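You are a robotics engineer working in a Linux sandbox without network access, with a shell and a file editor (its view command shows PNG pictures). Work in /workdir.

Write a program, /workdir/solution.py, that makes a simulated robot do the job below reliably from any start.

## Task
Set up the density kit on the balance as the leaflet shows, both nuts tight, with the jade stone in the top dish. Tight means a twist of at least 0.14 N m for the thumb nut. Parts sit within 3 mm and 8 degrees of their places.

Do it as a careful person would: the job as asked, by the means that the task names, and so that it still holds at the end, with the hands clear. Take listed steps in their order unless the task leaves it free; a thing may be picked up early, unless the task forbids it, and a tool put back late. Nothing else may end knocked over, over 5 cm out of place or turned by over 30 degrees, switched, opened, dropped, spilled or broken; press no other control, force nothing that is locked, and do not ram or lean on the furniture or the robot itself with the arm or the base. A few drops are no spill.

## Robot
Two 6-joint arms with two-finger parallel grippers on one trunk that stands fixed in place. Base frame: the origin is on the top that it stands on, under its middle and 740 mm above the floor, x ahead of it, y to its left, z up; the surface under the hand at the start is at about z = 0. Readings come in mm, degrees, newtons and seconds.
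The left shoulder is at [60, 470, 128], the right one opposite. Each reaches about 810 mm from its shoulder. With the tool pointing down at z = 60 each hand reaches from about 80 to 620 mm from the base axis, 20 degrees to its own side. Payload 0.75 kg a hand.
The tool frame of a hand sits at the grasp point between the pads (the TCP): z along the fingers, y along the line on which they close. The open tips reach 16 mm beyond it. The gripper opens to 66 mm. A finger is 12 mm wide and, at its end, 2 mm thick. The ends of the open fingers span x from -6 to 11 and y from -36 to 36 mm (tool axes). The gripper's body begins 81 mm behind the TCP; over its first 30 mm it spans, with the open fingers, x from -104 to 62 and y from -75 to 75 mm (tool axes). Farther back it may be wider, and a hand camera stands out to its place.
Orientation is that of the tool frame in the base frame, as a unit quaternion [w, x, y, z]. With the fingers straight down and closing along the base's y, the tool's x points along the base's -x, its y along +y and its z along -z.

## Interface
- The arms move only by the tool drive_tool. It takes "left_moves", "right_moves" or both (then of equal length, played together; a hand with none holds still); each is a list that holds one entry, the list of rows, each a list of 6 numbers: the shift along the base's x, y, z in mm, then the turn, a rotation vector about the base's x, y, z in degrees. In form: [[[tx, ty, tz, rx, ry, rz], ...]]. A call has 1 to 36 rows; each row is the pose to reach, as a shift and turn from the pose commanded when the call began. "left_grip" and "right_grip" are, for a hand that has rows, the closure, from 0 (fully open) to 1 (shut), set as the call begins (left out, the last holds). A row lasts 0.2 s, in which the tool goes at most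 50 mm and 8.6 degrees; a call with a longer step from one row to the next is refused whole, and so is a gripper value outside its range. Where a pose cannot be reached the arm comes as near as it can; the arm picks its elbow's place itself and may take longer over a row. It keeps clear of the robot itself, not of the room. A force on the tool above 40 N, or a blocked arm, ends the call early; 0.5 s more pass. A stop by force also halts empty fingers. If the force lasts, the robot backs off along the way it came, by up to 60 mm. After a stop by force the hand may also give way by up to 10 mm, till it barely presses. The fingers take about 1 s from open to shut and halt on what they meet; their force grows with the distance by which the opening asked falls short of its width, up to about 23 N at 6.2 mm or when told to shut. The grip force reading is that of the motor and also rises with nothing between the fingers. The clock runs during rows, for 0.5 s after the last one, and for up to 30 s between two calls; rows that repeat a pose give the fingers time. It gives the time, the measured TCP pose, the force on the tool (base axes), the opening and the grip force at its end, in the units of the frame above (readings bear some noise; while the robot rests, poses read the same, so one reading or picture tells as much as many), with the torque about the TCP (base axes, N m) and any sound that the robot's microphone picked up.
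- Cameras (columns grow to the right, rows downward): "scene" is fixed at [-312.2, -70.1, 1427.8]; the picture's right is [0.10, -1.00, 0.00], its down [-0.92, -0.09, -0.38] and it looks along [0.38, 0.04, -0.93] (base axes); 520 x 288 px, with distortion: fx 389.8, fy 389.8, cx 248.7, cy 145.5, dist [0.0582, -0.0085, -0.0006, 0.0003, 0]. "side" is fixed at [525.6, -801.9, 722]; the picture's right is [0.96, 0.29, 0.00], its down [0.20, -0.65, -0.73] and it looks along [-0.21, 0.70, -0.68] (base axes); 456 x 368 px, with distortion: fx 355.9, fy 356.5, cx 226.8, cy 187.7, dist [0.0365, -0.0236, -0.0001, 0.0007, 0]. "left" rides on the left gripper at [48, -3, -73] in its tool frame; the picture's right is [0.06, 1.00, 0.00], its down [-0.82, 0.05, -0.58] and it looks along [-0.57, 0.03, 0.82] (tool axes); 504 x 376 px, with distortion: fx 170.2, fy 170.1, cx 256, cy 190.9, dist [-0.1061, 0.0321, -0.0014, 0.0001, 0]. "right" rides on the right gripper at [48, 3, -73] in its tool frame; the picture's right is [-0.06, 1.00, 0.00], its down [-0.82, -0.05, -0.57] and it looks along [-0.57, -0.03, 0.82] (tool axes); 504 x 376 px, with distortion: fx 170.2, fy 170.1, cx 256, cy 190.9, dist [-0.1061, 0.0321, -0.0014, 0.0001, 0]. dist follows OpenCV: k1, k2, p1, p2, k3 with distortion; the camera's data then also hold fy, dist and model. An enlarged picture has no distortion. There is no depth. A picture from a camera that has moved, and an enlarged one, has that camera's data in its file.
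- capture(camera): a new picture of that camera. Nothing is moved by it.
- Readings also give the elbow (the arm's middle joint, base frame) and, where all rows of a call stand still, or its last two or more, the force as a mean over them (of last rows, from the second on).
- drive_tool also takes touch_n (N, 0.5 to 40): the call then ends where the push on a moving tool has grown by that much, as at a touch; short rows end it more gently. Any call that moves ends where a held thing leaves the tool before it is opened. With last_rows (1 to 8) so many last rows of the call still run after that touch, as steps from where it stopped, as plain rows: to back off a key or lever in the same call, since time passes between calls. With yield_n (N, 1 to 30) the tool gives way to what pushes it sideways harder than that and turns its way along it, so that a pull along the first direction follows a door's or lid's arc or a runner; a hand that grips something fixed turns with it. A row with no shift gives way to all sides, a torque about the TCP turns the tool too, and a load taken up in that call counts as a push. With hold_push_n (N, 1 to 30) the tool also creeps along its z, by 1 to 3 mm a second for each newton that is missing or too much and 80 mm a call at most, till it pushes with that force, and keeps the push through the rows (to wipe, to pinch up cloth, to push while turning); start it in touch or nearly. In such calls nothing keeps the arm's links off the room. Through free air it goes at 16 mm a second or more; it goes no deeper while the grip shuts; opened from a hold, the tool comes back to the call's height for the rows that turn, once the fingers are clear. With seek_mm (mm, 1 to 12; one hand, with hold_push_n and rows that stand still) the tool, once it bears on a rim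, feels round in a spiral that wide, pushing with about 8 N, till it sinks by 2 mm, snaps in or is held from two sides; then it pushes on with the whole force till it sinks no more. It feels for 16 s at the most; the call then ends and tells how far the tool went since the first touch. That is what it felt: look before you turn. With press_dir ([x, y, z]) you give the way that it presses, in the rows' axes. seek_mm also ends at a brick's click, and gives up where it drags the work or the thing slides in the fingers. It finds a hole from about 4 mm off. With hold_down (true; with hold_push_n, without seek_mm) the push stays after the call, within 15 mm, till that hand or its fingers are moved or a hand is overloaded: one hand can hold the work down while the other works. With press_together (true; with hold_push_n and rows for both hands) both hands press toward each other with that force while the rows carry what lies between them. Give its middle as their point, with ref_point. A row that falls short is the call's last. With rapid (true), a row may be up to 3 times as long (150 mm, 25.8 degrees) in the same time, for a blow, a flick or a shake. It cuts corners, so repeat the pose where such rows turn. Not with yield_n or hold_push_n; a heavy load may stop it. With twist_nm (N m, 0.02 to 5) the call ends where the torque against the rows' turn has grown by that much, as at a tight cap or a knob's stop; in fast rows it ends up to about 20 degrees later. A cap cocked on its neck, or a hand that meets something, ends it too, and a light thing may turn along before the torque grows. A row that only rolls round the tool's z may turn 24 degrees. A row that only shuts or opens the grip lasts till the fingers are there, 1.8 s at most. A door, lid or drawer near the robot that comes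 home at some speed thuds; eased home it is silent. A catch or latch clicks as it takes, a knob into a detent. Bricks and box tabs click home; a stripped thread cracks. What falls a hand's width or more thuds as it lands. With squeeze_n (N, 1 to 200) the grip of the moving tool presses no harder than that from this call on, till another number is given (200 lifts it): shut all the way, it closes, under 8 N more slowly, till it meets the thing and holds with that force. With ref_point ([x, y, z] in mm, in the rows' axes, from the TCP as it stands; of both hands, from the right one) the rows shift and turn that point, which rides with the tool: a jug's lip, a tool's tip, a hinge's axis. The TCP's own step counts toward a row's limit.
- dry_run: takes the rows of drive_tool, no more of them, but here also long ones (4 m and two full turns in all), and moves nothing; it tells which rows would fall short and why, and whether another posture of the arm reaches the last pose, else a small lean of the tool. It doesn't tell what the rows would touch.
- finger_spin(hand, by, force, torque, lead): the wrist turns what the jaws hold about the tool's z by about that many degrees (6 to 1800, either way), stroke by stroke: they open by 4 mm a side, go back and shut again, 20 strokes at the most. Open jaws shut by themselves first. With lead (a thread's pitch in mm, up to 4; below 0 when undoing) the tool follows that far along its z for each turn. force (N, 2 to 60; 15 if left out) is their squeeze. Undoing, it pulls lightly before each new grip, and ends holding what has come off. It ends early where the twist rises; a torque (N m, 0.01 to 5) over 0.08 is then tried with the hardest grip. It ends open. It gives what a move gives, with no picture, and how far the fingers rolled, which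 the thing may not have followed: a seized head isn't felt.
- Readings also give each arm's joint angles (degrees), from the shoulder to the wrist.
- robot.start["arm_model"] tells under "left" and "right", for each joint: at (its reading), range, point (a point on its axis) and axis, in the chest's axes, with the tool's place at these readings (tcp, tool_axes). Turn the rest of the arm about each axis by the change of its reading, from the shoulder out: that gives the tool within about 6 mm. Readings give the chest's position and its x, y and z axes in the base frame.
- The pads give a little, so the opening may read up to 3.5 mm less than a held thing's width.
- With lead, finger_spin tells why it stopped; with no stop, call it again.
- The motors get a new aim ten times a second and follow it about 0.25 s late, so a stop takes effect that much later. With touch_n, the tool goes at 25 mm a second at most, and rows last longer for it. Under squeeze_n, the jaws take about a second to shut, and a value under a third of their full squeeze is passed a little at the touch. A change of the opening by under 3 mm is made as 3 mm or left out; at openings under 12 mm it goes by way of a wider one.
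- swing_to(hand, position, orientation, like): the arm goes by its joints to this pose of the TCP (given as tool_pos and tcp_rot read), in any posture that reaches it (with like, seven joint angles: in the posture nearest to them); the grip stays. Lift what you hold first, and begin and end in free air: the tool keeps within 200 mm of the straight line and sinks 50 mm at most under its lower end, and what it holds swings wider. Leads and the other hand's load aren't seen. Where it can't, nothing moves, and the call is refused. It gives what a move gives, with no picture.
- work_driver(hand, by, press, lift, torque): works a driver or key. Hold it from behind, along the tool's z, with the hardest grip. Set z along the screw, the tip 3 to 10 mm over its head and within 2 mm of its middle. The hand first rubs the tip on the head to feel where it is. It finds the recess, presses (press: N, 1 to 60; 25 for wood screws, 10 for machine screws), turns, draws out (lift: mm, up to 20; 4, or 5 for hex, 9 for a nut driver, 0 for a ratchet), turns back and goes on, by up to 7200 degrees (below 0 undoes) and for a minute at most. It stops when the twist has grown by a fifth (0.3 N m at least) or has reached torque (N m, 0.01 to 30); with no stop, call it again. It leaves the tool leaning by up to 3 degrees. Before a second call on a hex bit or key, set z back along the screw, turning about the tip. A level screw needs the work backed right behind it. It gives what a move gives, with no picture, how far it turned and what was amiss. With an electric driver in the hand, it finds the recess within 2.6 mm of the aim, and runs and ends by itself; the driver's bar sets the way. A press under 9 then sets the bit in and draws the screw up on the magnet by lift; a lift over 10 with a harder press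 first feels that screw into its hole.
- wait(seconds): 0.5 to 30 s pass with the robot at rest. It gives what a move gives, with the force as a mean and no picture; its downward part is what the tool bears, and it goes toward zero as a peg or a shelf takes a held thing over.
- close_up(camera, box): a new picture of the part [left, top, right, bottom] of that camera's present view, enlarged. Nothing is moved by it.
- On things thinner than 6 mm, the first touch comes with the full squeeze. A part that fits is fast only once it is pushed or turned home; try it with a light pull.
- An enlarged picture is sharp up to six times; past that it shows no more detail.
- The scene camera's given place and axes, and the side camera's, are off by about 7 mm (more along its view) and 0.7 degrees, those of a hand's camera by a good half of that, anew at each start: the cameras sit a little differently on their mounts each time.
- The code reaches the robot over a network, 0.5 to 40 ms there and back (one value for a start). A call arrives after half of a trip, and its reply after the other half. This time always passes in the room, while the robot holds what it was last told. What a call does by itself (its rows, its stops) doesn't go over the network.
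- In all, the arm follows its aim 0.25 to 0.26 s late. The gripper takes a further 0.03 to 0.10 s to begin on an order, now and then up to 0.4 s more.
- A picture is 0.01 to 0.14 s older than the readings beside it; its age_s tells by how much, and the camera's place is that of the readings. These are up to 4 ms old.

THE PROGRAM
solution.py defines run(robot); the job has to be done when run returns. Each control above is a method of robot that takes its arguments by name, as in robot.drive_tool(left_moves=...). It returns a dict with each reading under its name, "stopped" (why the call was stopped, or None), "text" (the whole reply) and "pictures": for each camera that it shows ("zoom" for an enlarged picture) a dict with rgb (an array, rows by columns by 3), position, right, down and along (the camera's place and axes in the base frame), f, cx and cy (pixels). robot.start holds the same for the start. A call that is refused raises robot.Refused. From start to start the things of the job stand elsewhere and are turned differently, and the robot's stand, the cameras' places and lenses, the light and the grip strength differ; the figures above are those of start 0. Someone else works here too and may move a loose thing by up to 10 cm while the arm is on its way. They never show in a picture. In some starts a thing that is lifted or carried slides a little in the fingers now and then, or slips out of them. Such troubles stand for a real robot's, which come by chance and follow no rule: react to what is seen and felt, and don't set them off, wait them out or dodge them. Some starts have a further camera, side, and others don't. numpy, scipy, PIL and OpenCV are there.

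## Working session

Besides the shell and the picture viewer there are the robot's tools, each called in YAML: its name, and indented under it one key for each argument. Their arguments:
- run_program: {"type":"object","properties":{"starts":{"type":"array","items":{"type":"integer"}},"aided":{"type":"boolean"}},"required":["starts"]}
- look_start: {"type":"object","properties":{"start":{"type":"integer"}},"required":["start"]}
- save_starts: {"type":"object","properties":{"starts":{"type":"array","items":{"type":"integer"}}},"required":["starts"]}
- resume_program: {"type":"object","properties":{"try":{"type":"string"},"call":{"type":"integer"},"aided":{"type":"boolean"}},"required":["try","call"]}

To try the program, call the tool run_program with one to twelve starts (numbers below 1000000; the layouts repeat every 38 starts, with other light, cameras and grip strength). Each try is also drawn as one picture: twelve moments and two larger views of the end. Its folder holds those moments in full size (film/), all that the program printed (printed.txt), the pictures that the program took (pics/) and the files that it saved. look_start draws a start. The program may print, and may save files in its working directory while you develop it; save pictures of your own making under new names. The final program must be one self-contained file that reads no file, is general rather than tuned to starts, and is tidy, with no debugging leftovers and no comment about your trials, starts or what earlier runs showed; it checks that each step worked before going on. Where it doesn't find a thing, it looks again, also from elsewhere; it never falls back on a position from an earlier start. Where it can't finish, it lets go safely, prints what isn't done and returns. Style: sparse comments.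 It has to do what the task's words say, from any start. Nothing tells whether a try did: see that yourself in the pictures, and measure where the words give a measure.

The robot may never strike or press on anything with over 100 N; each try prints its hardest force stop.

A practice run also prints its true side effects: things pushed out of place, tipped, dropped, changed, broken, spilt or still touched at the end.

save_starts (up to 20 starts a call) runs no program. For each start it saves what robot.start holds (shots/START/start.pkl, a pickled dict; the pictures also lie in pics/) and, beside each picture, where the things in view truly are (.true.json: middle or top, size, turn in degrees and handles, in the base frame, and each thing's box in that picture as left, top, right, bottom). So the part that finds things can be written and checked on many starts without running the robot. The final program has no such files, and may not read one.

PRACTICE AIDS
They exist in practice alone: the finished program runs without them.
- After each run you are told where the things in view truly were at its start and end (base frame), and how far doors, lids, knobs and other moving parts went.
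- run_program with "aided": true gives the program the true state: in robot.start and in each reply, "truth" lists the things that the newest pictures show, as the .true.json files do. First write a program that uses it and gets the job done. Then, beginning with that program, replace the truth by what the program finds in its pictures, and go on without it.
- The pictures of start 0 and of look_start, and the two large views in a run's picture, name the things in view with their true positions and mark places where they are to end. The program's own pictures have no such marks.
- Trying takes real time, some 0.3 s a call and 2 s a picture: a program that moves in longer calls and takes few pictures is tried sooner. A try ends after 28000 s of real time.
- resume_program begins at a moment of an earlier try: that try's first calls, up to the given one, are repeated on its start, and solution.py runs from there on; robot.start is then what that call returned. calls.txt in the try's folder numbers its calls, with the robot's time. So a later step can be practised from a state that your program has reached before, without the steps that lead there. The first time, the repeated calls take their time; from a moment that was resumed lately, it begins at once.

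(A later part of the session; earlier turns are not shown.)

View /workdir/tmp/a.png

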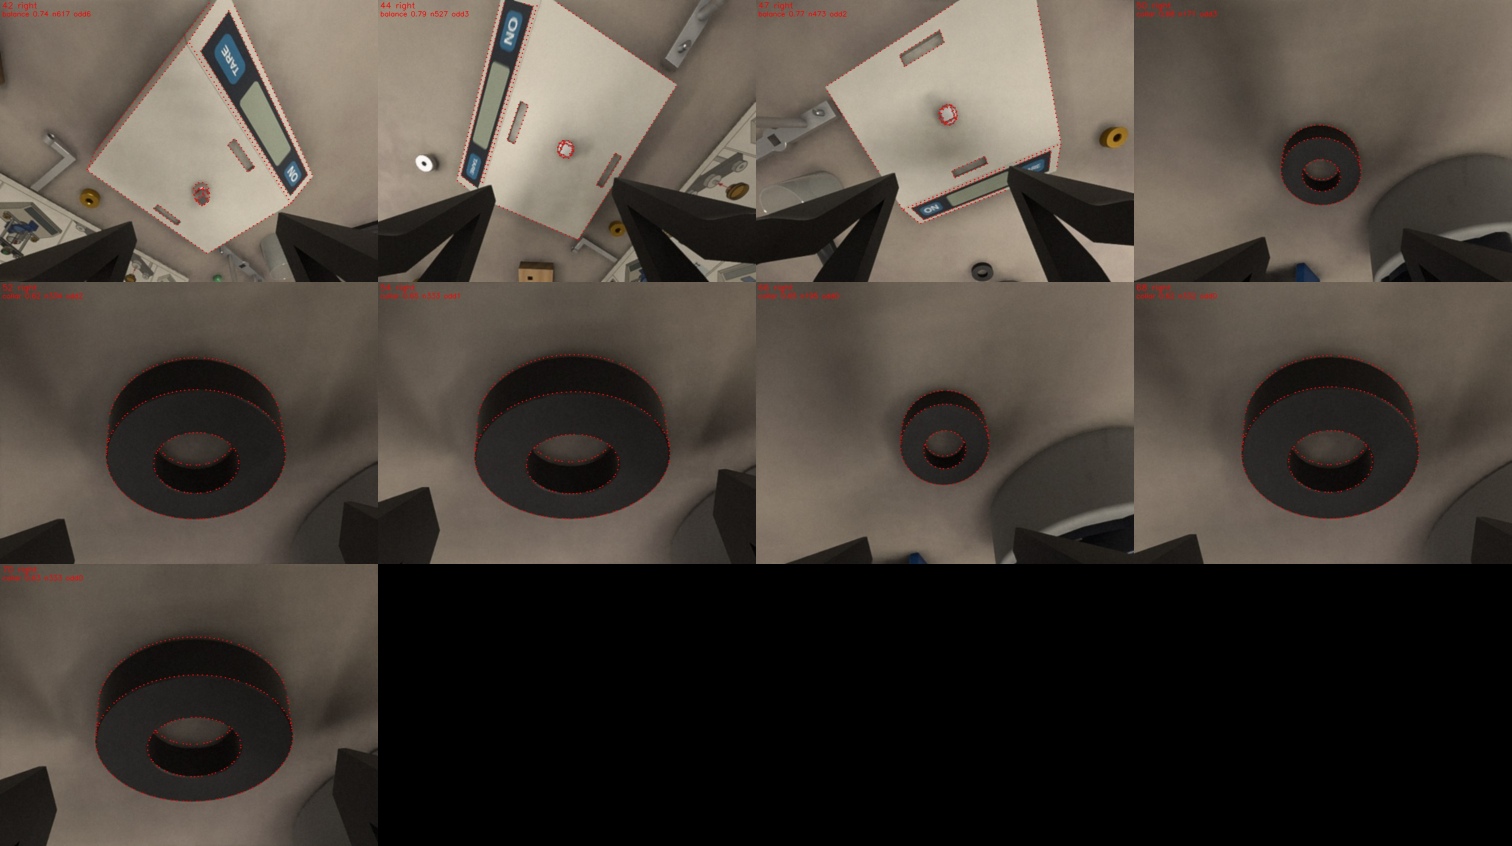

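```bash
cd /workdir && ls && wc -l src/*.py && ls runs | tail -20
```

```text
an1.py
an4.py
an5.py
an6.py
an_calls.py
an_dry.py
an_id.py
an_lag.py
an_nut.py
an_nz.py
build.py
cal_data.py
cal_fit.py
calls.py
dev.py
dev_tail.py
ed.py
exp1.py
exp2.py
exp3.py
exp4.py
exp_common.py
lg.sh
m_bal.py
m_fing.py
m_hang.py
m_leaf.py
m_parts.py
m_th.py
main_a.py
main_id.py
main_x.py
mont.py
off.py
pics
plans.py
recs.py
runs
sheet.py
shots
solution.py
src
start0
svy.py
t_det.py
t_det0.py
t_mem.py
t_plan.py
t_show.py
t_why.py
tmp
truth.py
v.py
   153 src/a_kin.py
   466 src/b_vision.py
   223 src/c_models.py
   149 src/d_belief.py
   214 src/e_arm.py
   282 src/f_plan.py
   177 src/g_eyes.py
   661 src/h_job.py
  2325 total
014_start16
014_start18
014_start2
014_start3
014_start4
014_start5
014_start6
014_start8
015_start0
015_start1
015_start10
015_start11
015_start12
015_start16
015_start18
015_start2
015_start5
015_start6
015_start7
015_start9
```

```bash
cd /workdir && cat src/h_job.py
```

```text
# ---------------------------------------------------------------- the job
def step(name, base, seat, gate, slack, short=0.0, lift=45):
    """The hand sets the part down short of its seat by short. From gate above that it is in a hole with that slack."""
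    return SimpleNamespace(name=name, base=base, seat=seat, gate=gate, slack=slack, short=short, lift=lift)


THREAD, PITCH = 4.8, 0.8
FULL_TURN = 360 * THREAD / PITCH
STEPS = [
    step('collar', 'balance', shift(z=41.5), 22.5, 0.9),
    step('frame', 'balance', shift(z=53), 11, 0.8),
    step('weight', 'frame', shift(79.7, 0, 12), 11, 0.9),
    step('weight', 'frame', shift(-79.7, 0, 12), 11, 0.9),
    step('bridge', 'balance', shift(z=36.5), 5, 0.5),
    step('beaker', 'bridge', shift(z=39), 6, 1.0),
    step('post', 'bridge', shift(0, -43.1, 39), 16, 0.35),
    step('thermometer', 'post', shift(0, 25, 9.6), 68, 0.9, lift=80),
    step('bar', 'frame', shift(z=129), 22, 0.7),
    step('nut', 'frame', shift(50, 0, 139), 12 - THREAD, 0.7, THREAD),
    step('nut', 'frame', shift(-50, 0, 139), 12 - THREAD, 0.7, THREAD),
    step('hanger', 'bar', shift(z=-92), 102, 1.5, lift=112),
    step('dish', 'hanger', shift(z=112), 7, 0.8),
    step('jade', 'dish', shift(z=12), 2, 3.5, 3.5),
]
STORED = {
    'thermometer': step('thermometer', 'holder', shift(-5, -6, 60), 68, 0.9),
    'hanger': step('hanger', 'holder', shift(52, -6, 26), 102, 1.5),
}
TIPS = (4, 0, 12)
GRID = np.mgrid[-3:3.1:0.25, -3:3.1:0.25].reshape(2, -1).T
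ROCKING = spread(0.3, 0.3, 0.4, 2.5, 2.5, 1)
ASTRAY = spread(2, 2, 2, 3, 3, 3)


class Job:
    def __init__(self, robot):
        self.robot, self.belief = robot, Belief()
        self.arms = [Arm(robot, self.belief, side) for side in ('left', 'right')]
        names = ['balance', 'holder', 'leaflet'] + [s.name for s in STEPS]
        self.things = [Thing(self.belief, name) for name in names]
        for name, s in STORED.items():
            self.the(name).put(self.the('holder'), s.seat, spread(1, 1, 0.4, 1, 1, 0.1))
            self.the(name).located = True
        self.eyes = Eyes(robot, self.belief, self.arms, self.things)
        self.plan = Planner(self.arms, self.things)
        self.placed, self.last, self.ready, self.inspected = {}, self.arms[0], False, False

    def the(self, name):
        return next(t for t in self.things if t.name == name)

    # ------------------------------------------------------------ moving about
    @staticmethod
    def moving(arm, stopped):
        if stopped:
            raise Trouble('the %s arm was stopped: %s' % (arm.side, stopped))

    def go(self, arm, T, **options):
        self.moving(arm, arm.follow(*self.plan.way(arm, T), **options))

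    def slide(self, arm, T, pace=0.4, **options):
        self.moving(arm, arm.follow(arm.line(T), pace, **options))

    def hop(self, arm, T, rise, free=True):
        self.moving(arm, arm.hop(T, rise, free))

    def rise(self, arm):
        """Up over all that may stand on the table."""
        if arm.hand.pose[2, 3] < 190:
            for q in self.plan.above(arm, arm.q, 210 - arm.hand.pose[2, 3]):
                self.go(arm, fk(arm.base, q), rest=0)

    def park(self, arm):
        T = shift(300, 480 * arm.sign - 20, 300) @ ry(175)
        if norm(diff(T, arm.hand.pose)[:3]) > 30 and not arm.held:
            self.go(arm, T, rest=0)

    def use(self, arm):
        self.park(self.plan.other(arm))
        self.last = arm

    def view(self, arm, point, distance, taken=(), floor=0):
        """Bring the hand's camera to see the point; gives the tool's pose, or None."""
        T = self.plan.view(arm, point, distance, taken, floor)
        if T is not None:
            self.use(arm)
            self.go(arm, T)
        return T

    # ------------------------------------------------------------ finding
    def learn_arm(self, arm):
        """Learn the camera's place on the hand, then the joints' offsets from views of the balance."""
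        for width in (26, 66):
            arm.grip(width)
            self.eyes.calibrate(arm)
        balance, taken, good = self.the('balance'), [], 0
        floor = 0 if all(t.found for t in self.things) else 175
        for distance in (260, 220, 190, 190, 240):
            T = self.view(arm, apply(balance.pose, (0, -15, 42)), distance, taken, floor) if good < 3 else None
            if T is not None:
                taken.append(T)
                good += bool(self.eyes.match(balance, self.eyes.picture(arm, bounds(balance, 15)), arm))
        if not good:
            balance.located = False
            raise Trouble('the %s hand does not see the balance' % arm.side)
        arm.known = True

    def look_down(self, arm, point):
        if not arm.held:
            self.rise(arm)
            arm.grip(66)
            if self.view(arm, np.r_[point, 0], 340, floor=190) is not None:
                self.eyes.search(arm, (np.subtract(point, 190), np.add(point, 190)))

    def search(self, wanted, arm=None):
        """Look for the things until they are found: with the arm where they were last, then all over the table."""
        def missing():
            return [t for t in wanted if not t.found]

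        if arm and missing():
            self.look_down(arm, missing()[0].pose[:2, 3])
        if missing():
            for arm in self.arms:
                self.rise(arm)
                self.park(arm)
            self.eyes.search(self.eyes, TABLE)
        for k, (x, y) in enumerate(((400, 80), (150, 90), (430, 330), (190, 300))):
            for arm in self.arms:
                if missing():
                    self.look_down(arm, (x, y * arm.sign))
                if missing() and k == 0:
                    self.eyes.search(self.eyes, TABLE)

    def lose(self, thing):
        thing.hang_on(None)
        thing.located, thing.turned, thing.firm = False, 0.0, 0

    # ------------------------------------------------------------ looking
    def see(self, arm, thing, doubt=0.0):
        """Look at a thing that stands somewhere, perhaps up to some times doubt (mm) off where it is believed."""
        margin = 4 + 2.5 * (doubt + np.sqrt(np.diag(self.belief.doubt(thing, arm.camera))[:3].max()))
        pic = self.eyes.picture(arm, bounds(thing, margin))
        wider = spread(doubt, doubt, 0.7 * doubt, 1, 1, doubt / 2) if doubt else None
        if thing.parent in self.things:
            self.eyes.match(thing.parent, pic, arm, wider)
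        return self.eyes.match(thing, pic, arm, wider)

    def see_held(self, arm, pic=None, jolt=1):
        """Find how the held thing sits between the fingers, in which it may slide and pivot."""
        thing = arm.held
        pads = shift(4, 0, 10)
        thing.loosen(about(thing.local, pads, spread(0.1, 0.02, 0.1, 0.05, 0.25 * jolt, 0.05)))
        pic = pic or self.eyes.picture(arm, bounds(thing, 8))
        seen = self.eyes.match(thing, pic, arm, about(thing.local, pads, spread(2, 0.2, 2, 1, 5, 1)))
        if seen is False:
            wider = about(thing.local, pads, spread(4, 0.3, 4, 1.5, 12, 1.5))
            if thing.name == 'frame':
                wider += about(thing.local, pose(pads[:3, 3], thing.local[:3, :3]), spread(0, 0, 0, 0, 0, 14))
            seen = self.eyes.match(thing, self.eyes.picture(arm, bounds(thing, 30)), arm, wider)
        arm.unseen = 0 if seen else arm.unseen + (seen is False)
        if arm.unseen > 2 or not arm.gripping:
            raise Trouble('the %s is not seen in the hand' % thing.name)
        return seen

    def see_kit(self, arm, points):
        """Fit the balance and all that is on it in one picture; gives the picture and what fitted."""
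        pic, seen = self.eyes.picture(arm, points), {}
        for thing in [self.the('balance'), *self.placed.values()]:
            rocks = thing.name == 'frame'
            if thing.parent:
                thing.loosen(spread(0.03, 0.03, 0.03, *[0.12 if rocks else 0.04] * 3))
            seen[thing] = self.eyes.match(thing, pic, arm, ROCKING if rocks else None)
            if rocks and seen[thing] is False:
                seen[thing] = self.eyes.match(thing, pic, arm, spread(0.5, 0.5, 3, 5, 5, 3))
        return pic, seen

    def see_seat(self, arm, base, seat, s, whole=False, jolt=1):
        """One picture of the held thing where it meets the rim of its seat, and of what is round that."""
        thing = arm.held
        low, high = thing.shape.skin()[1:]
        level = np.clip(s.gate - self.stance(thing, base, seat, s)[1], 0, high[2] - 5)
        reach = np.maximum(high[:2] + 6, 42 if base.name == 'bar' else 26)
        points = [corners(thing.pose, *zip(np.r_[low[:2], level] - 3, np.r_[high[:2] + 3, min(high[2], level + 25)])),
                  corners(base.pose @ seat, *zip(np.r_[-reach, max(s.gate - 24, -6)], np.r_[reach, s.gate]))]
        if whole:
            points += [bounds(t) for t in (base, thing, base.root)]
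        pic, seen = self.see_kit(arm, np.vstack(points))
        if base not in seen:
            seen[base] = self.eyes.match(base, pic, arm)
        self.see_held(arm, pic, jolt)
        return any(seen.values())

    # ------------------------------------------------------------ taking and setting down
    def settle(self, arm, goal, point, limits, tries=5):
        """Hop until the point, carried by the tool, is within the limits of where the tool's pose goal has it."""
        bias = np.zeros(6)
        for attempt in range(tries + 1):
            miss = np.r_[apply(arm.hand.pose, point) - apply(goal, point), diff(arm.hand.pose, goal)[3:]]
            share = np.abs(miss) / limits
            if max(norm(share[:2]), *share[2:]) < 1 + 0.1 * attempt:
                return True
            bias += 0.3 * np.clip(miss, -2, 2) * (attempt > 0)
            if attempt < tries:
                self.hop(arm, moved(goal, -bias), 5)
        return False

    def close_on(self, arm, thing, G, width):
        arm.grip(0)
        if not width - 5 < arm.width < width + 3:
            raise Trouble('the grip on the %s reads %.1f mm' % (thing.name, arm.width))
        thing.hang_on(arm.hand)
        arm.held, arm.held_width, arm.unseen = thing, arm.width, 0
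        A = adjoint(G @ shift(4, 0, 10))
        thing.loosen(A @ spread(0.5, 2, 0.4, 1.5, 1.0, 2 * bool(thing.kind.period)) @ A.T)
        off = untwist(inv(G @ shift(4, 0, 10)) @ inv(thing.local) @ shift(4, 0, 10))
        H = np.linalg.inv(spread(99, 0.25, 99, 0.6, 99, 0.6 if thing.name in ('bar', 'bridge', 'post') else 99))
        self.belief.learn(np.linalg.inv(A) @ self.belief.between(thing, arm.hand), H, H @ off)

    def still_there(self, arm, thing, doubt, blind=False):
        """Make sure of the thing below the hand, or else give it up as moved."""
        seen = self.see(arm, thing, doubt)
        if seen is False or not (seen or blind):
            if self.see(arm, thing, 12):
                return
            self.eyes.duds.append((thing.name, thing.pose[:3, 3]))
            if thing.parent is self.the('holder') and not self.see(arm, thing.parent):
                thing = thing.parent
            self.lose(thing)
            raise Trouble('the %s is not where it was' % thing.name)

    def pick(self, arm, thing, G, width, lift):
        self.use(arm)
        arm.grip(opening(width))
        self.go(arm, raised(thing.pose @ G, 45))
        self.still_there(arm, thing, 7)
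        for height in (24, 7):
            if norm((thing.pose @ G - arm.hand.pose)[:2, 3]) > 20:
                raise Trouble('the %s has been moved' % thing.name)
            self.slide(arm, raised(thing.pose @ G, height))
            self.still_there(arm, thing, 0, True)
            if height > 10:
                self.settle(arm, raised(thing.pose @ G, height), TIPS, (3.5, 3.5, 6, 2, 2, 2))
        self.slide(arm, thing.pose @ G, 0.2)
        self.settle(arm, thing.pose @ G, TIPS, (1.5, 1.5, 1.1, 1.5, 1.5, 1.5))
        home = thing.pose
        self.close_on(arm, thing, G, width)
        self.draw_out(arm, home, 0, lift)

    def draw_out(self, arm, home, start, end):
        """Lift the held thing along the axis of the pose home, keeping its foot on that axis."""
        thing = arm.held
        for height in np.linspace(start, end, int(np.ceil((end - start) / 45)) + 1)[1:]:
            self.slide(arm, raised(home, height) @ inv(thing.local))
            self.see_held(arm)
            if thing.name == 'hanger' and 60 < height < 85:
                self.settle(arm, raised(home, height) @ inv(thing.local), thing.local[:3, 3], (1.5, 1.5, 4, 2, 2, 4))

    def let_go(self, arm, base, seat=None, slack=0.0):
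        thing = arm.held
        arm.relax()
        thing.hang_on(base)
        width, arm.held = arm.width, None
        arm.grip(min(66, width + 14))
        if seat is not None:
            thing.put(base, seat, spread(slack / 2, slack / 2, 0.5, 0.5, 0.5, 1))
        self.slide(arm, raised(arm.hand.pose, 30))

    def put_down(self, arm, X):
        thing = arm.held
        self.go(arm, raised(X, 40) @ inv(thing.local))
        self.see_held(arm)
        self.slide(arm, raised(X, 5) @ inv(thing.local))
        self.settle(arm, raised(X, 5) @ inv(thing.local), TIPS, (4, 4, 3, 1.2, 1.2, 4))
        self.slide(arm, raised(X, -2.5) @ inv(thing.local), 0.2, free=False, rest=1)
        self.let_go(arm, None)
        thing.loosen(about(thing.pose, pose(thing.pose[:3, 3]), spread(1.5, 1.5, 2, 2, 2, 2)))
        self.belief.pin(thing, None, moved(X, diff(thing.pose, X) * (1, 1, 0, 0, 0, 1)), (5, 5, 5, 5, 5, 5))

    # ------------------------------------------------------------ fitting a part into its seat
    @staticmethod
    def stance(thing, base, seat, s):
        """How the thing misses its seat at the level of the rim, and its height over the seat."""
        T = inv(seat) @ thing.on(base)
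        x, y, _ = apply(T, (0, 0, np.clip(s.gate - T[2, 3], 0, s.gate)))
        return np.array([x, y, 0, 0, 0, yaw_of(T) * (thing.kind.period > 0)]), T[2, 3]

    @staticmethod
    def over(arm, base, seat, height, aside=np.zeros(6)):
        """The tool's pose that has the held thing at the height over its seat."""
        return base.pose @ seat @ shift(z=height) @ twist(aside) @ inv(arm.held.local)

    def sink(self, arm, base, seat, s, aside):
        """Lower the held thing in its hole as far as it goes; gives the height left."""
        now, stride = self.stance(arm.held, base, seat, s)[1], 6
        for _ in range(10):
            goal = self.over(arm, base, seat, max(now - stride, -1.5 if now < 8 else 3), aside)
            self.slide(arm, goal, 0.25, free=False, rest=1)
            before, now = now, self.stance(arm.held, base, seat, s)[1]
            if now < 0.8 or now > before - 1.5:
                break
            stride = min(2 * stride, 25)
        self.see_seat(arm, base, seat, s)
        return self.stance(arm.held, base, seat, s)[1]

    def touch_rim(self, thing, base, seat, s):
        """Take in that the held thing bears on the rim of its seat."""
        T = inv(seat) @ thing.on(base)
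< truncated lines 309-355 >
...oes not go in' % thing.name)

    def find_again(self, arm, thing):
        """Follow the balance or the holder, with all that is on it, when it has been moved."""
        for owner in (arm, self.eyes):
            if self.eyes.match(thing, self.eyes.picture(owner, bounds(thing, 100)), owner, spread(35, 35, 1, 0, 0, 10)):
                return
        raise Trouble('the %s is not where it was' % thing.name)

    # ------------------------------------------------------------ the nuts
    def swivel(self, arm, X, H, start, end, **options):
        """Turn the tool, at H on the pose X, clockwise down the thread; gives how far it went."""
        before, path = arm.hand.pose, [arm.q]
        for a in np.linspace(start, end, int(abs(end - start) / 5) + 2)[1:]:
            q = ik(arm.base, X @ shift(z=-PITCH * a / 360) @ rz(-a) @ H, path[-1])
            if q is None:
                break
            path.append(q)
        arm.follow(path, **options)
        return wrap(-yaw_of(arm.hand.pose @ inv(before)) - 155) + 155

    def stroke(self, arm, nut, X, span):
        """One clockwise stroke, in short steps where the nut may come home; gives how far it went."""
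        H, a = inv(X) @ arm.hand.pose, 0
        while a < span and arm.gripping and not nut.tight:
            resists = a > 0 and arm.twist > 0.14 or nut.firm
            end = min(span, a + max(FULL_TURN - 70 - nut.turned, 7 if resists else 18))
            nut.turned += self.swivel(arm, X, H, a, end, free=False)
            a = end
            if nut.turned > 0.9 * FULL_TURN and arm.gripping:
                # Weak fingers slip round the seated nut before the higher reading is reached.
                nut.firm += arm.twist > (0.21 if nut.turned < FULL_TURN + 200 else 0.175)
        return a

    def screw(self, arm, base, seat, G):
        """Run the held nut down its thread stroke by stroke, and tighten it."""
        nut = arm.held
        nut.hang_on(base)
        arm.held = None
        for _ in range(60):
            X = base.pose @ seat @ pose((inv(seat) @ nut.local)[:3, 3])
            span = self.plan.arc(arm, nut, X, G, 36)
            turned = self.stroke(arm, nut, X, span)
            if nut.tight:
                self.slide(arm, raised(arm.hand.pose, -1.5), 0.2, free=False)
            arm.relax()
            arm.grip(36)
            depth = THREAD * min(nut.turned / FULL_TURN, 1)
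            nut.put(base, seat @ shift(z=-depth), spread(0.25, 0.25, 0.5, 0.5, 0.5, 0.1))
            if nut.tight:
                return self.slide(arm, raised(arm.hand.pose, 30))
            if span < 20 or nut.turned > 2 * FULL_TURN:
                break
            self.swivel(arm, nut.pose, G, turned, 0)
            pic, _ = self.see_kit(arm, corners(nut.pose, (-35, 35), (-25, 25), (-12, 20)))
            if not self.eyes.match(nut, pic, arm, spread(1, 1, 1.5, 1, 1, 0.1)):
                raise Trouble('the nut is not seen on its stud')
            self.settle(arm, base.pose @ seat @ pose((inv(seat) @ nut.local)[:3, 3]) @ G, TIPS, (1.5, 1.5, 1.4, 1.5, 1.5, 3))
            arm.grip(0)
        raise Trouble('the nut does not get tight')

    def regrip(self, nut, base, seats):
        """Take hold of a nut that is on its thread already."""
        ends = self.plan.strokes(nut, [base.pose @ X for X in seats], nut.kind.grips, 45, 12)
        if not ends:
            raise Trouble('no grip turns the nut')
        (arm, i), (_, k) = min(ends.items(), key=lambda e: e[1][0] + nut.kind.grips[e[0][1]][2])
        nut.relabel(rz(yaw_of(inv(nut.local) @ seats[k])))
        self.pick(arm, nut, *nut.kind.grips[i][:2], 0)
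        return arm, nut.kind.grips[i][0], seats[k]

    # ------------------------------------------------------------ one part from its place to its seat
    def seat_of(self, s):
        base, seat = self.the(s.base), s.seat
        if s.name == 'post' and apply(base.on(self.the('balance')), seat[:3, 3])[1] > 0:
            seat = rz(180) @ seat
        return base, seat

    def hand_over(self, giver, X, G, width):
        taker, thing = self.plan.other(giver), giver.held
        taker.grip(28)
        self.go(giver, X @ inv(thing.local))
        self.see_held(giver)
        self.go(taker, thing.pose @ G @ shift(z=-60))
        try:
            for back in (28, 0):
                seen = self.see(taker, thing, 3 * (back > 0))
                if not seen and back == 0:
                    raise Trouble('the %s hand does not see the %s' % (taker.side, thing.name))
                self.slide(taker, thing.pose @ G @ shift(z=-back))
            self.see(taker, thing)
            self.settle(taker, thing.pose @ G, TIPS, (1.3, 1.3, 1.3, 1.2, 1.2, 1.2))
            self.close_on(taker, thing, G, width)
            giver.held = None
        finally:
            empty = taker if giver.held else giver
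            empty.grip(28)
            self.slide(empty, empty.hand.pose @ shift(z=-50))
            self.use(self.plan.other(empty))
        self.see_held(taker)

    def fetch(self, thing, base, seats, s):
        """Get the thing into a hand that can set it on one of the seats; gives that arm, the grip and the seat."""
        grips, lying = thing.kind.grips, thing.name == 'post' and thing.pose[2, 2] < 0.7
        finish = self.plan.strokes if s.name == 'nut' else self.plan.holds
        ends = finish(thing, [base.pose @ X for X in seats], grips, s.gate + 22, 12)
        onward = {key: cost + grips[key[1]][2] for key, (cost, _) in ends.items()}
        takes, meetings = lying_post_grips() if lying else grips, {}
        for _ in range(3):
            turns = thing.turns()
            starts = self.plan.holds(thing, [thing.pose @ S for S in turns], takes, s.lift, 18)
            if lying and not meetings:
                for giver in self.arms:
                    last = sorted((c, i) for (arm, i), c in onward.items() if arm is not giver)[:2]
                    for j in [j for j, (G, _, c) in enumerate(takes) if (thing.pose @ G)[2, 2] < -0.8 and c < 3]:
                        for cost, i in last:
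                            more, X = self.plan.meeting(giver, takes[j][0], grips[i][0], thing)
                            if cost + more / 2 < meetings.get((giver, j), (50,))[0]:
                                meetings[giver, j] = cost + more / 2 + takes[j][2], i, X
                onward = {key: m[0] for key, m in meetings.items()}
            cost, key = min(((starts[k][0] + onward[k], k) for k in starts if k in onward), default=(NEVER, None),
                            key=lambda c: c[0])
            spot = None
            if cost > min(onward.values(), default=0) + 4 and thing.parent is None:
                first = {k: c + takes[k[1]][2] / 2 for k, (c, _) in starts.items()}
                rest = shift(*-thing.pose[:2, 3]) @ thing.pose
                other, via, X = self.plan.stopover(thing, rest, takes, first, onward)
                if other + 2 < cost:
                    key, spot = via, X
            if key is None:
                break
            (arm, i), (G, width, _) = key, takes[key[1]]
            thing.relabel(turns[starts[key][1]])
            self.pick(arm, thing, G, width, s.lift)
            if spot is not None:
                self.put_down(arm, spot)
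                continue
            if lying:
                _, i, X = meetings[key]
                self.hand_over(arm, X, *grips[i][:2])
                arm = self.plan.other(arm)
            return arm, grips[i][0], seats[ends[arm, i][1]]
        raise Trouble('no grip brings the %s to its place' % thing.name)

    def in_hand(self, thing, base, seats, s):
        """As fetch, for a thing that is held already; one that is held unfitly is put down."""
        for arm in self.arms:
            if arm.held is thing:
                self.see_held(arm)
                grip = inv(thing.local), arm.width, 0
                finish = self.plan.strokes if s.name == 'nut' else self.plan.holds
                end = finish(thing, [base.pose @ X for X in seats], [grip], s.gate + 22, 12).get((arm, 0))
                if end:
                    return arm, grip[0], seats[end[1]]
                self.stow(arm)
                raise Trouble('the %s had to be put down' % thing.name)
        return None

    def in_place(self, thing, s, leeway=0.0):
        base, seat = self.seat_of(s)
        T = inv(seat) @ thing.on(base)
        low, high = thing.shape.skin()[1:]
        miss = apply(T, (low + high) / 2) - (low + high) / 2 if not thing.kind.period else T[:3, 3]
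        turned = abs(wrap(yaw_of(T), thing.kind.period)) if thing.kind.period else 0
        return norm(miss[:2]) < 2 + s.slack and abs(miss[2]) < 2.5 + leeway and max(angle(T[:3, 2], UP), turned) < 7.5

    def confirm(self, arm, thing, s, leeway=0.0):
        """See the part in its place, if need be from other sides too."""
        taken, ever = [], False
        for k in range(4):
            pic, _ = self.see_kit(arm, bounds(thing, 25))
            seen = self.eyes.match(thing, pic, arm, ASTRAY * (1 + 3 * k))
            if seen and self.in_place(thing, s, leeway):
                return
            ever = ever or seen
            taken.append(arm.hand.pose)
            if k == 3 or self.view(arm, bounds(thing).mean(0), 170, taken) is None:
                break
        if not ever:
            self.lose(thing)
        raise Trouble('the %s is not in its place' % thing.name)

    def part_for(self, s):
        """Of the parts of that name, the one on the seat, or else the one on the seat's side of the table."""
        base, seat = self.seat_of(s)
        goal = (base.pose @ seat)[:3, 3]
        side = min(self.arms, key=lambda arm: norm(goal - arm.base))
        spare = [t for t in self.things if t.name == s.name and t not in self.placed.values()]
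        return min(spare, key=lambda t: (t.parent not in self.eyes.hands, not t.found, norm(t.pose[:3, 3] - goal) > 30,
                                         norm(t.pose[:3, 3] - side.base)))

    def mount(self, k):
        s = STEPS[k]
        if not self.part_for(s).found:
            self.search([self.part_for(s)], self.last)
        thing, (base, seat) = self.part_for(s), self.seat_of(s)
        if not thing.found:
            raise Trouble('the %s is not to be found' % s.name)
        seats = [seat @ S @ shift(z=s.short) for S in thing.turns()]
        if thing.parent is base and self.in_place(thing, s, s.short):
            arm = self.last
            if s.name == 'nut' and not thing.tight:
                arm, G, start = self.regrip(thing, base, seats)
        else:
            arm, G, start = self.in_hand(thing, base, seats, s) or self.fetch(thing, base, seats, s)
            self.insert(arm, base, start, s)
        if s.name == 'nut' and arm.held:
            self.screw(arm, base, start, G)
        elif arm.held:
            self.let_go(arm, base, start @ shift(z=-s.short), s.slack)
        self.confirm(arm, thing, s)
        self.placed[k] = thing

    # ------------------------------------------------------------ when something has gone wrong
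    def stow(self, arm):
        """Set the held thing down where it is safe."""
        thing, G = arm.held, inv(arm.held.local)
        arm.unseen, obstacles = -9, self.plan.obstacles(arm, [thing])
        if thing.name in STORED:
            s, holder = STORED[thing.name], self.the('holder')
            seats = [s.seat @ S for S in thing.turns()]
            k = self.plan.best_pose(arm, [holder.pose @ X for X in seats], G, opening(arm.width), 45, obstacles)[1]
            if k is not None:
                self.insert(arm, holder, seats[k], s)
                return self.let_go(arm, holder, seats[k], s.slack)
        for drop in (0, 8):
            for rest in sorted(thing.kind.rests + [np.eye(4)], key=lambda R: -R[2, :3] @ thing.pose[2, :3]):
                poses = [shift(x, y, drop) @ rz(a) @ rest for x, y in self.plan.spots(thing, [arm]) for a in range(0, 360, 30)]
                k = self.plan.best_pose(arm, poses, G, opening(arm.width), 45, obstacles)[1]
                if k is not None:
                    self.put_down(arm, poses[k])
                    return self.lose(thing)
        raise Trouble('there is no place to put the %s down' % thing.name)

    def clear_hands(self, stow=True):
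        for arm in self.arms:
            if arm.held and not arm.gripping:
                self.lose(arm.held)
                arm.held = None
            if arm.held and stow:
                self.stow(arm)
            elif not arm.held and arm.hand.pose[2, 3] < 260:
                arm.grip(max(arm.width, min(arm.held_width + 14, 66)))
                for q in self.plan.above(arm, arm.q, 25):
                    arm.follow(self.plan.sample(arm, [arm.q, q]), 0.4, free=False)

    # ------------------------------------------------------------ the whole
    def prepare(self):
        self.search([self.the('balance')])
        if not self.the('balance').found:
            raise Trouble('the balance is not to be found')
        for arm in self.arms:
            if not arm.known:
                self.learn_arm(arm)
        self.search(self.things)
        self.ready = True

    def inspect(self):
        """Look the finished kit over; a part that is seen out of its place counts as not done."""
        arm = self.last
        self.view(arm, apply(self.the('balance').pose, (0, 0, 130)), 210)
        pic, seen = self.see_kit(arm, np.vstack([bounds(t, 10) for t in self.placed.values()]))
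        for k, thing in list(self.placed.items()):
            if seen[thing] is False or not self.in_place(thing, STEPS[k]):
                del self.placed[k]
                self.confirm(arm, thing, STEPS[k])
                self.placed[k] = thing
        self.inspected = True

    def left_to_do(self):
        return [k for k in range(len(STEPS)) if k not in self.placed]

    def advance(self):
        if not self.ready:
            self.prepare()
        elif self.left_to_do():
            self.mount(self.left_to_do()[0])
        else:
            self.inspect()

    def attempt(self, action):
        try:
            action()
            return True
        except (Trouble, self.robot.Refused, np.linalg.LinAlgError) as trouble:
            print('Trouble:', trouble)
            return False

    def work(self):
        failures = 0
        for _ in range(4 * len(STEPS)):
            if self.inspected or failures > 6:
                break
            if failures:
                self.attempt(lambda: self.clear_hands(stow=failures % 3 == 0))
            failures = 0 if self.attempt(self.advance) else failures + 1
        if failures:
            self.attempt(self.clear_hands)
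        for arm in self.arms:
            self.attempt(lambda: self.park(arm))


def run(robot):
    job = Job(robot)
    job.work()
    left = [STEPS[k].name for k in job.left_to_do()]
    print('Not done: ' + ', '.join(left) if left else 'The density kit is set up.')
```

```bash
cd /workdir && sed -n 305,360p src/h_job.py
```

```text
    def touch_rim(self, thing, base, seat, s):
        """Take in that the held thing bears on the rim of its seat."""
        T = inv(seat) @ thing.on(base)
        self.belief.pin(thing, base, seat @ raised(T, s.gate - T[2, 3]), (99, 99, 0.8, 99, 99, 99))

    def tap(self, arm, base, seat, s):
        """Tap the held thing onto its seat, learning from each miss where the arm lands and where the hole is."""
        level, bias, odds, aloft, deep = s.gate, np.zeros(6), None, True, 0
        for k in range(26):
            if odds is None:
                odds = (1 + (GRID ** 2).sum(1) / 0.7) ** -2.2
            aside = np.r_[max(GRID, key=lambda p: odds @ np.exp(-((GRID - p) ** 2).sum(1) / 0.7)), 0, 0, 0, 0]
            low = level + 3 if aloft else max(level - 4.5, -2)
            self.hop(arm, self.over(arm, base, seat, low, aside - bias), max(level + 4 - low, 5), aloft)
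            self.see_seat(arm, base, seat, s, whole=k % 9 == 8, jolt=1 if aloft else 3)
            miss, now = self.stance(arm.held, base, seat, s)
            if not aloft and (now < level - 2 or now < 1.5) and norm(miss[:2]) < s.slack + 2.5:
                level = now if now < 0.8 else self.sink(arm, base, seat, s, aside - bias)
                if level < 1.5:
                    return True
                odds = None
                continue
            deep += max(level, now) < min(0.35 * s.gate, 5.5)
            if deep == 2:
                return True
            if not aloft and level == s.gate and -1.5 < now - level < 6:
                self.touch_rim(arm.held, base, seat, s)
                miss, _ = self.stance(arm.held, base, seat, s)
            gain = 0.5 if k == 0 else max(0.4, 0.8 - 0.1 * k)
            bias += gain * np.clip(miss - aside, -2.5, 2.5)
            if not aloft:
                odds = odds * (1 - 0.7 * np.exp(-((GRID - miss[:2]) ** 2).sum(1) / (2 * s.slack ** 2)))
            aloft = level > s.gate - 2 and norm((miss - aside)[:2]) > 1.6 + 0.1 * k
        return False

    def insert(self, arm, base, seat, s):
        thing = arm.held
        self.go(arm, self.over(arm, base, seat, s.gate + 22))
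        if not self.see_seat(arm, base, seat, s, whole=True, jolt=4):
            self.find_again(arm, base.root)
            self.go(arm, self.over(arm, base, seat, s.gate + 22))
        self.see_seat(arm, base, seat, s)
        self.slide(arm, self.over(arm, base, seat, s.gate + 6), 0.3)
        if s.name == 'jade':
            self.see_seat(arm, base, seat, s)
            self.slide(arm, self.over(arm, base, seat, 0), 0.2)
            self.settle(arm, self.over(arm, base, seat, 0), TIPS, (1.3, 1.3, 1, 2, 2, 4))
        elif not self.tap(arm, base, seat, s):
            self.draw_out(arm, base.pose @ seat, self.stance(thing, base, seat, s)[1], s.gate + 22)
            raise Trouble('the %s does not go in' % thing.name)

    def find_again(self, arm, thing):
        """Follow the balance or the holder, with all that is on it, when it has been moved."""
        for owner in (arm, self.eyes):
            if self.eyes.match(thing, self.eyes.picture(owner, bounds(thing, 100)), owner, spread(35, 35, 1, 0, 0, 10)):
```

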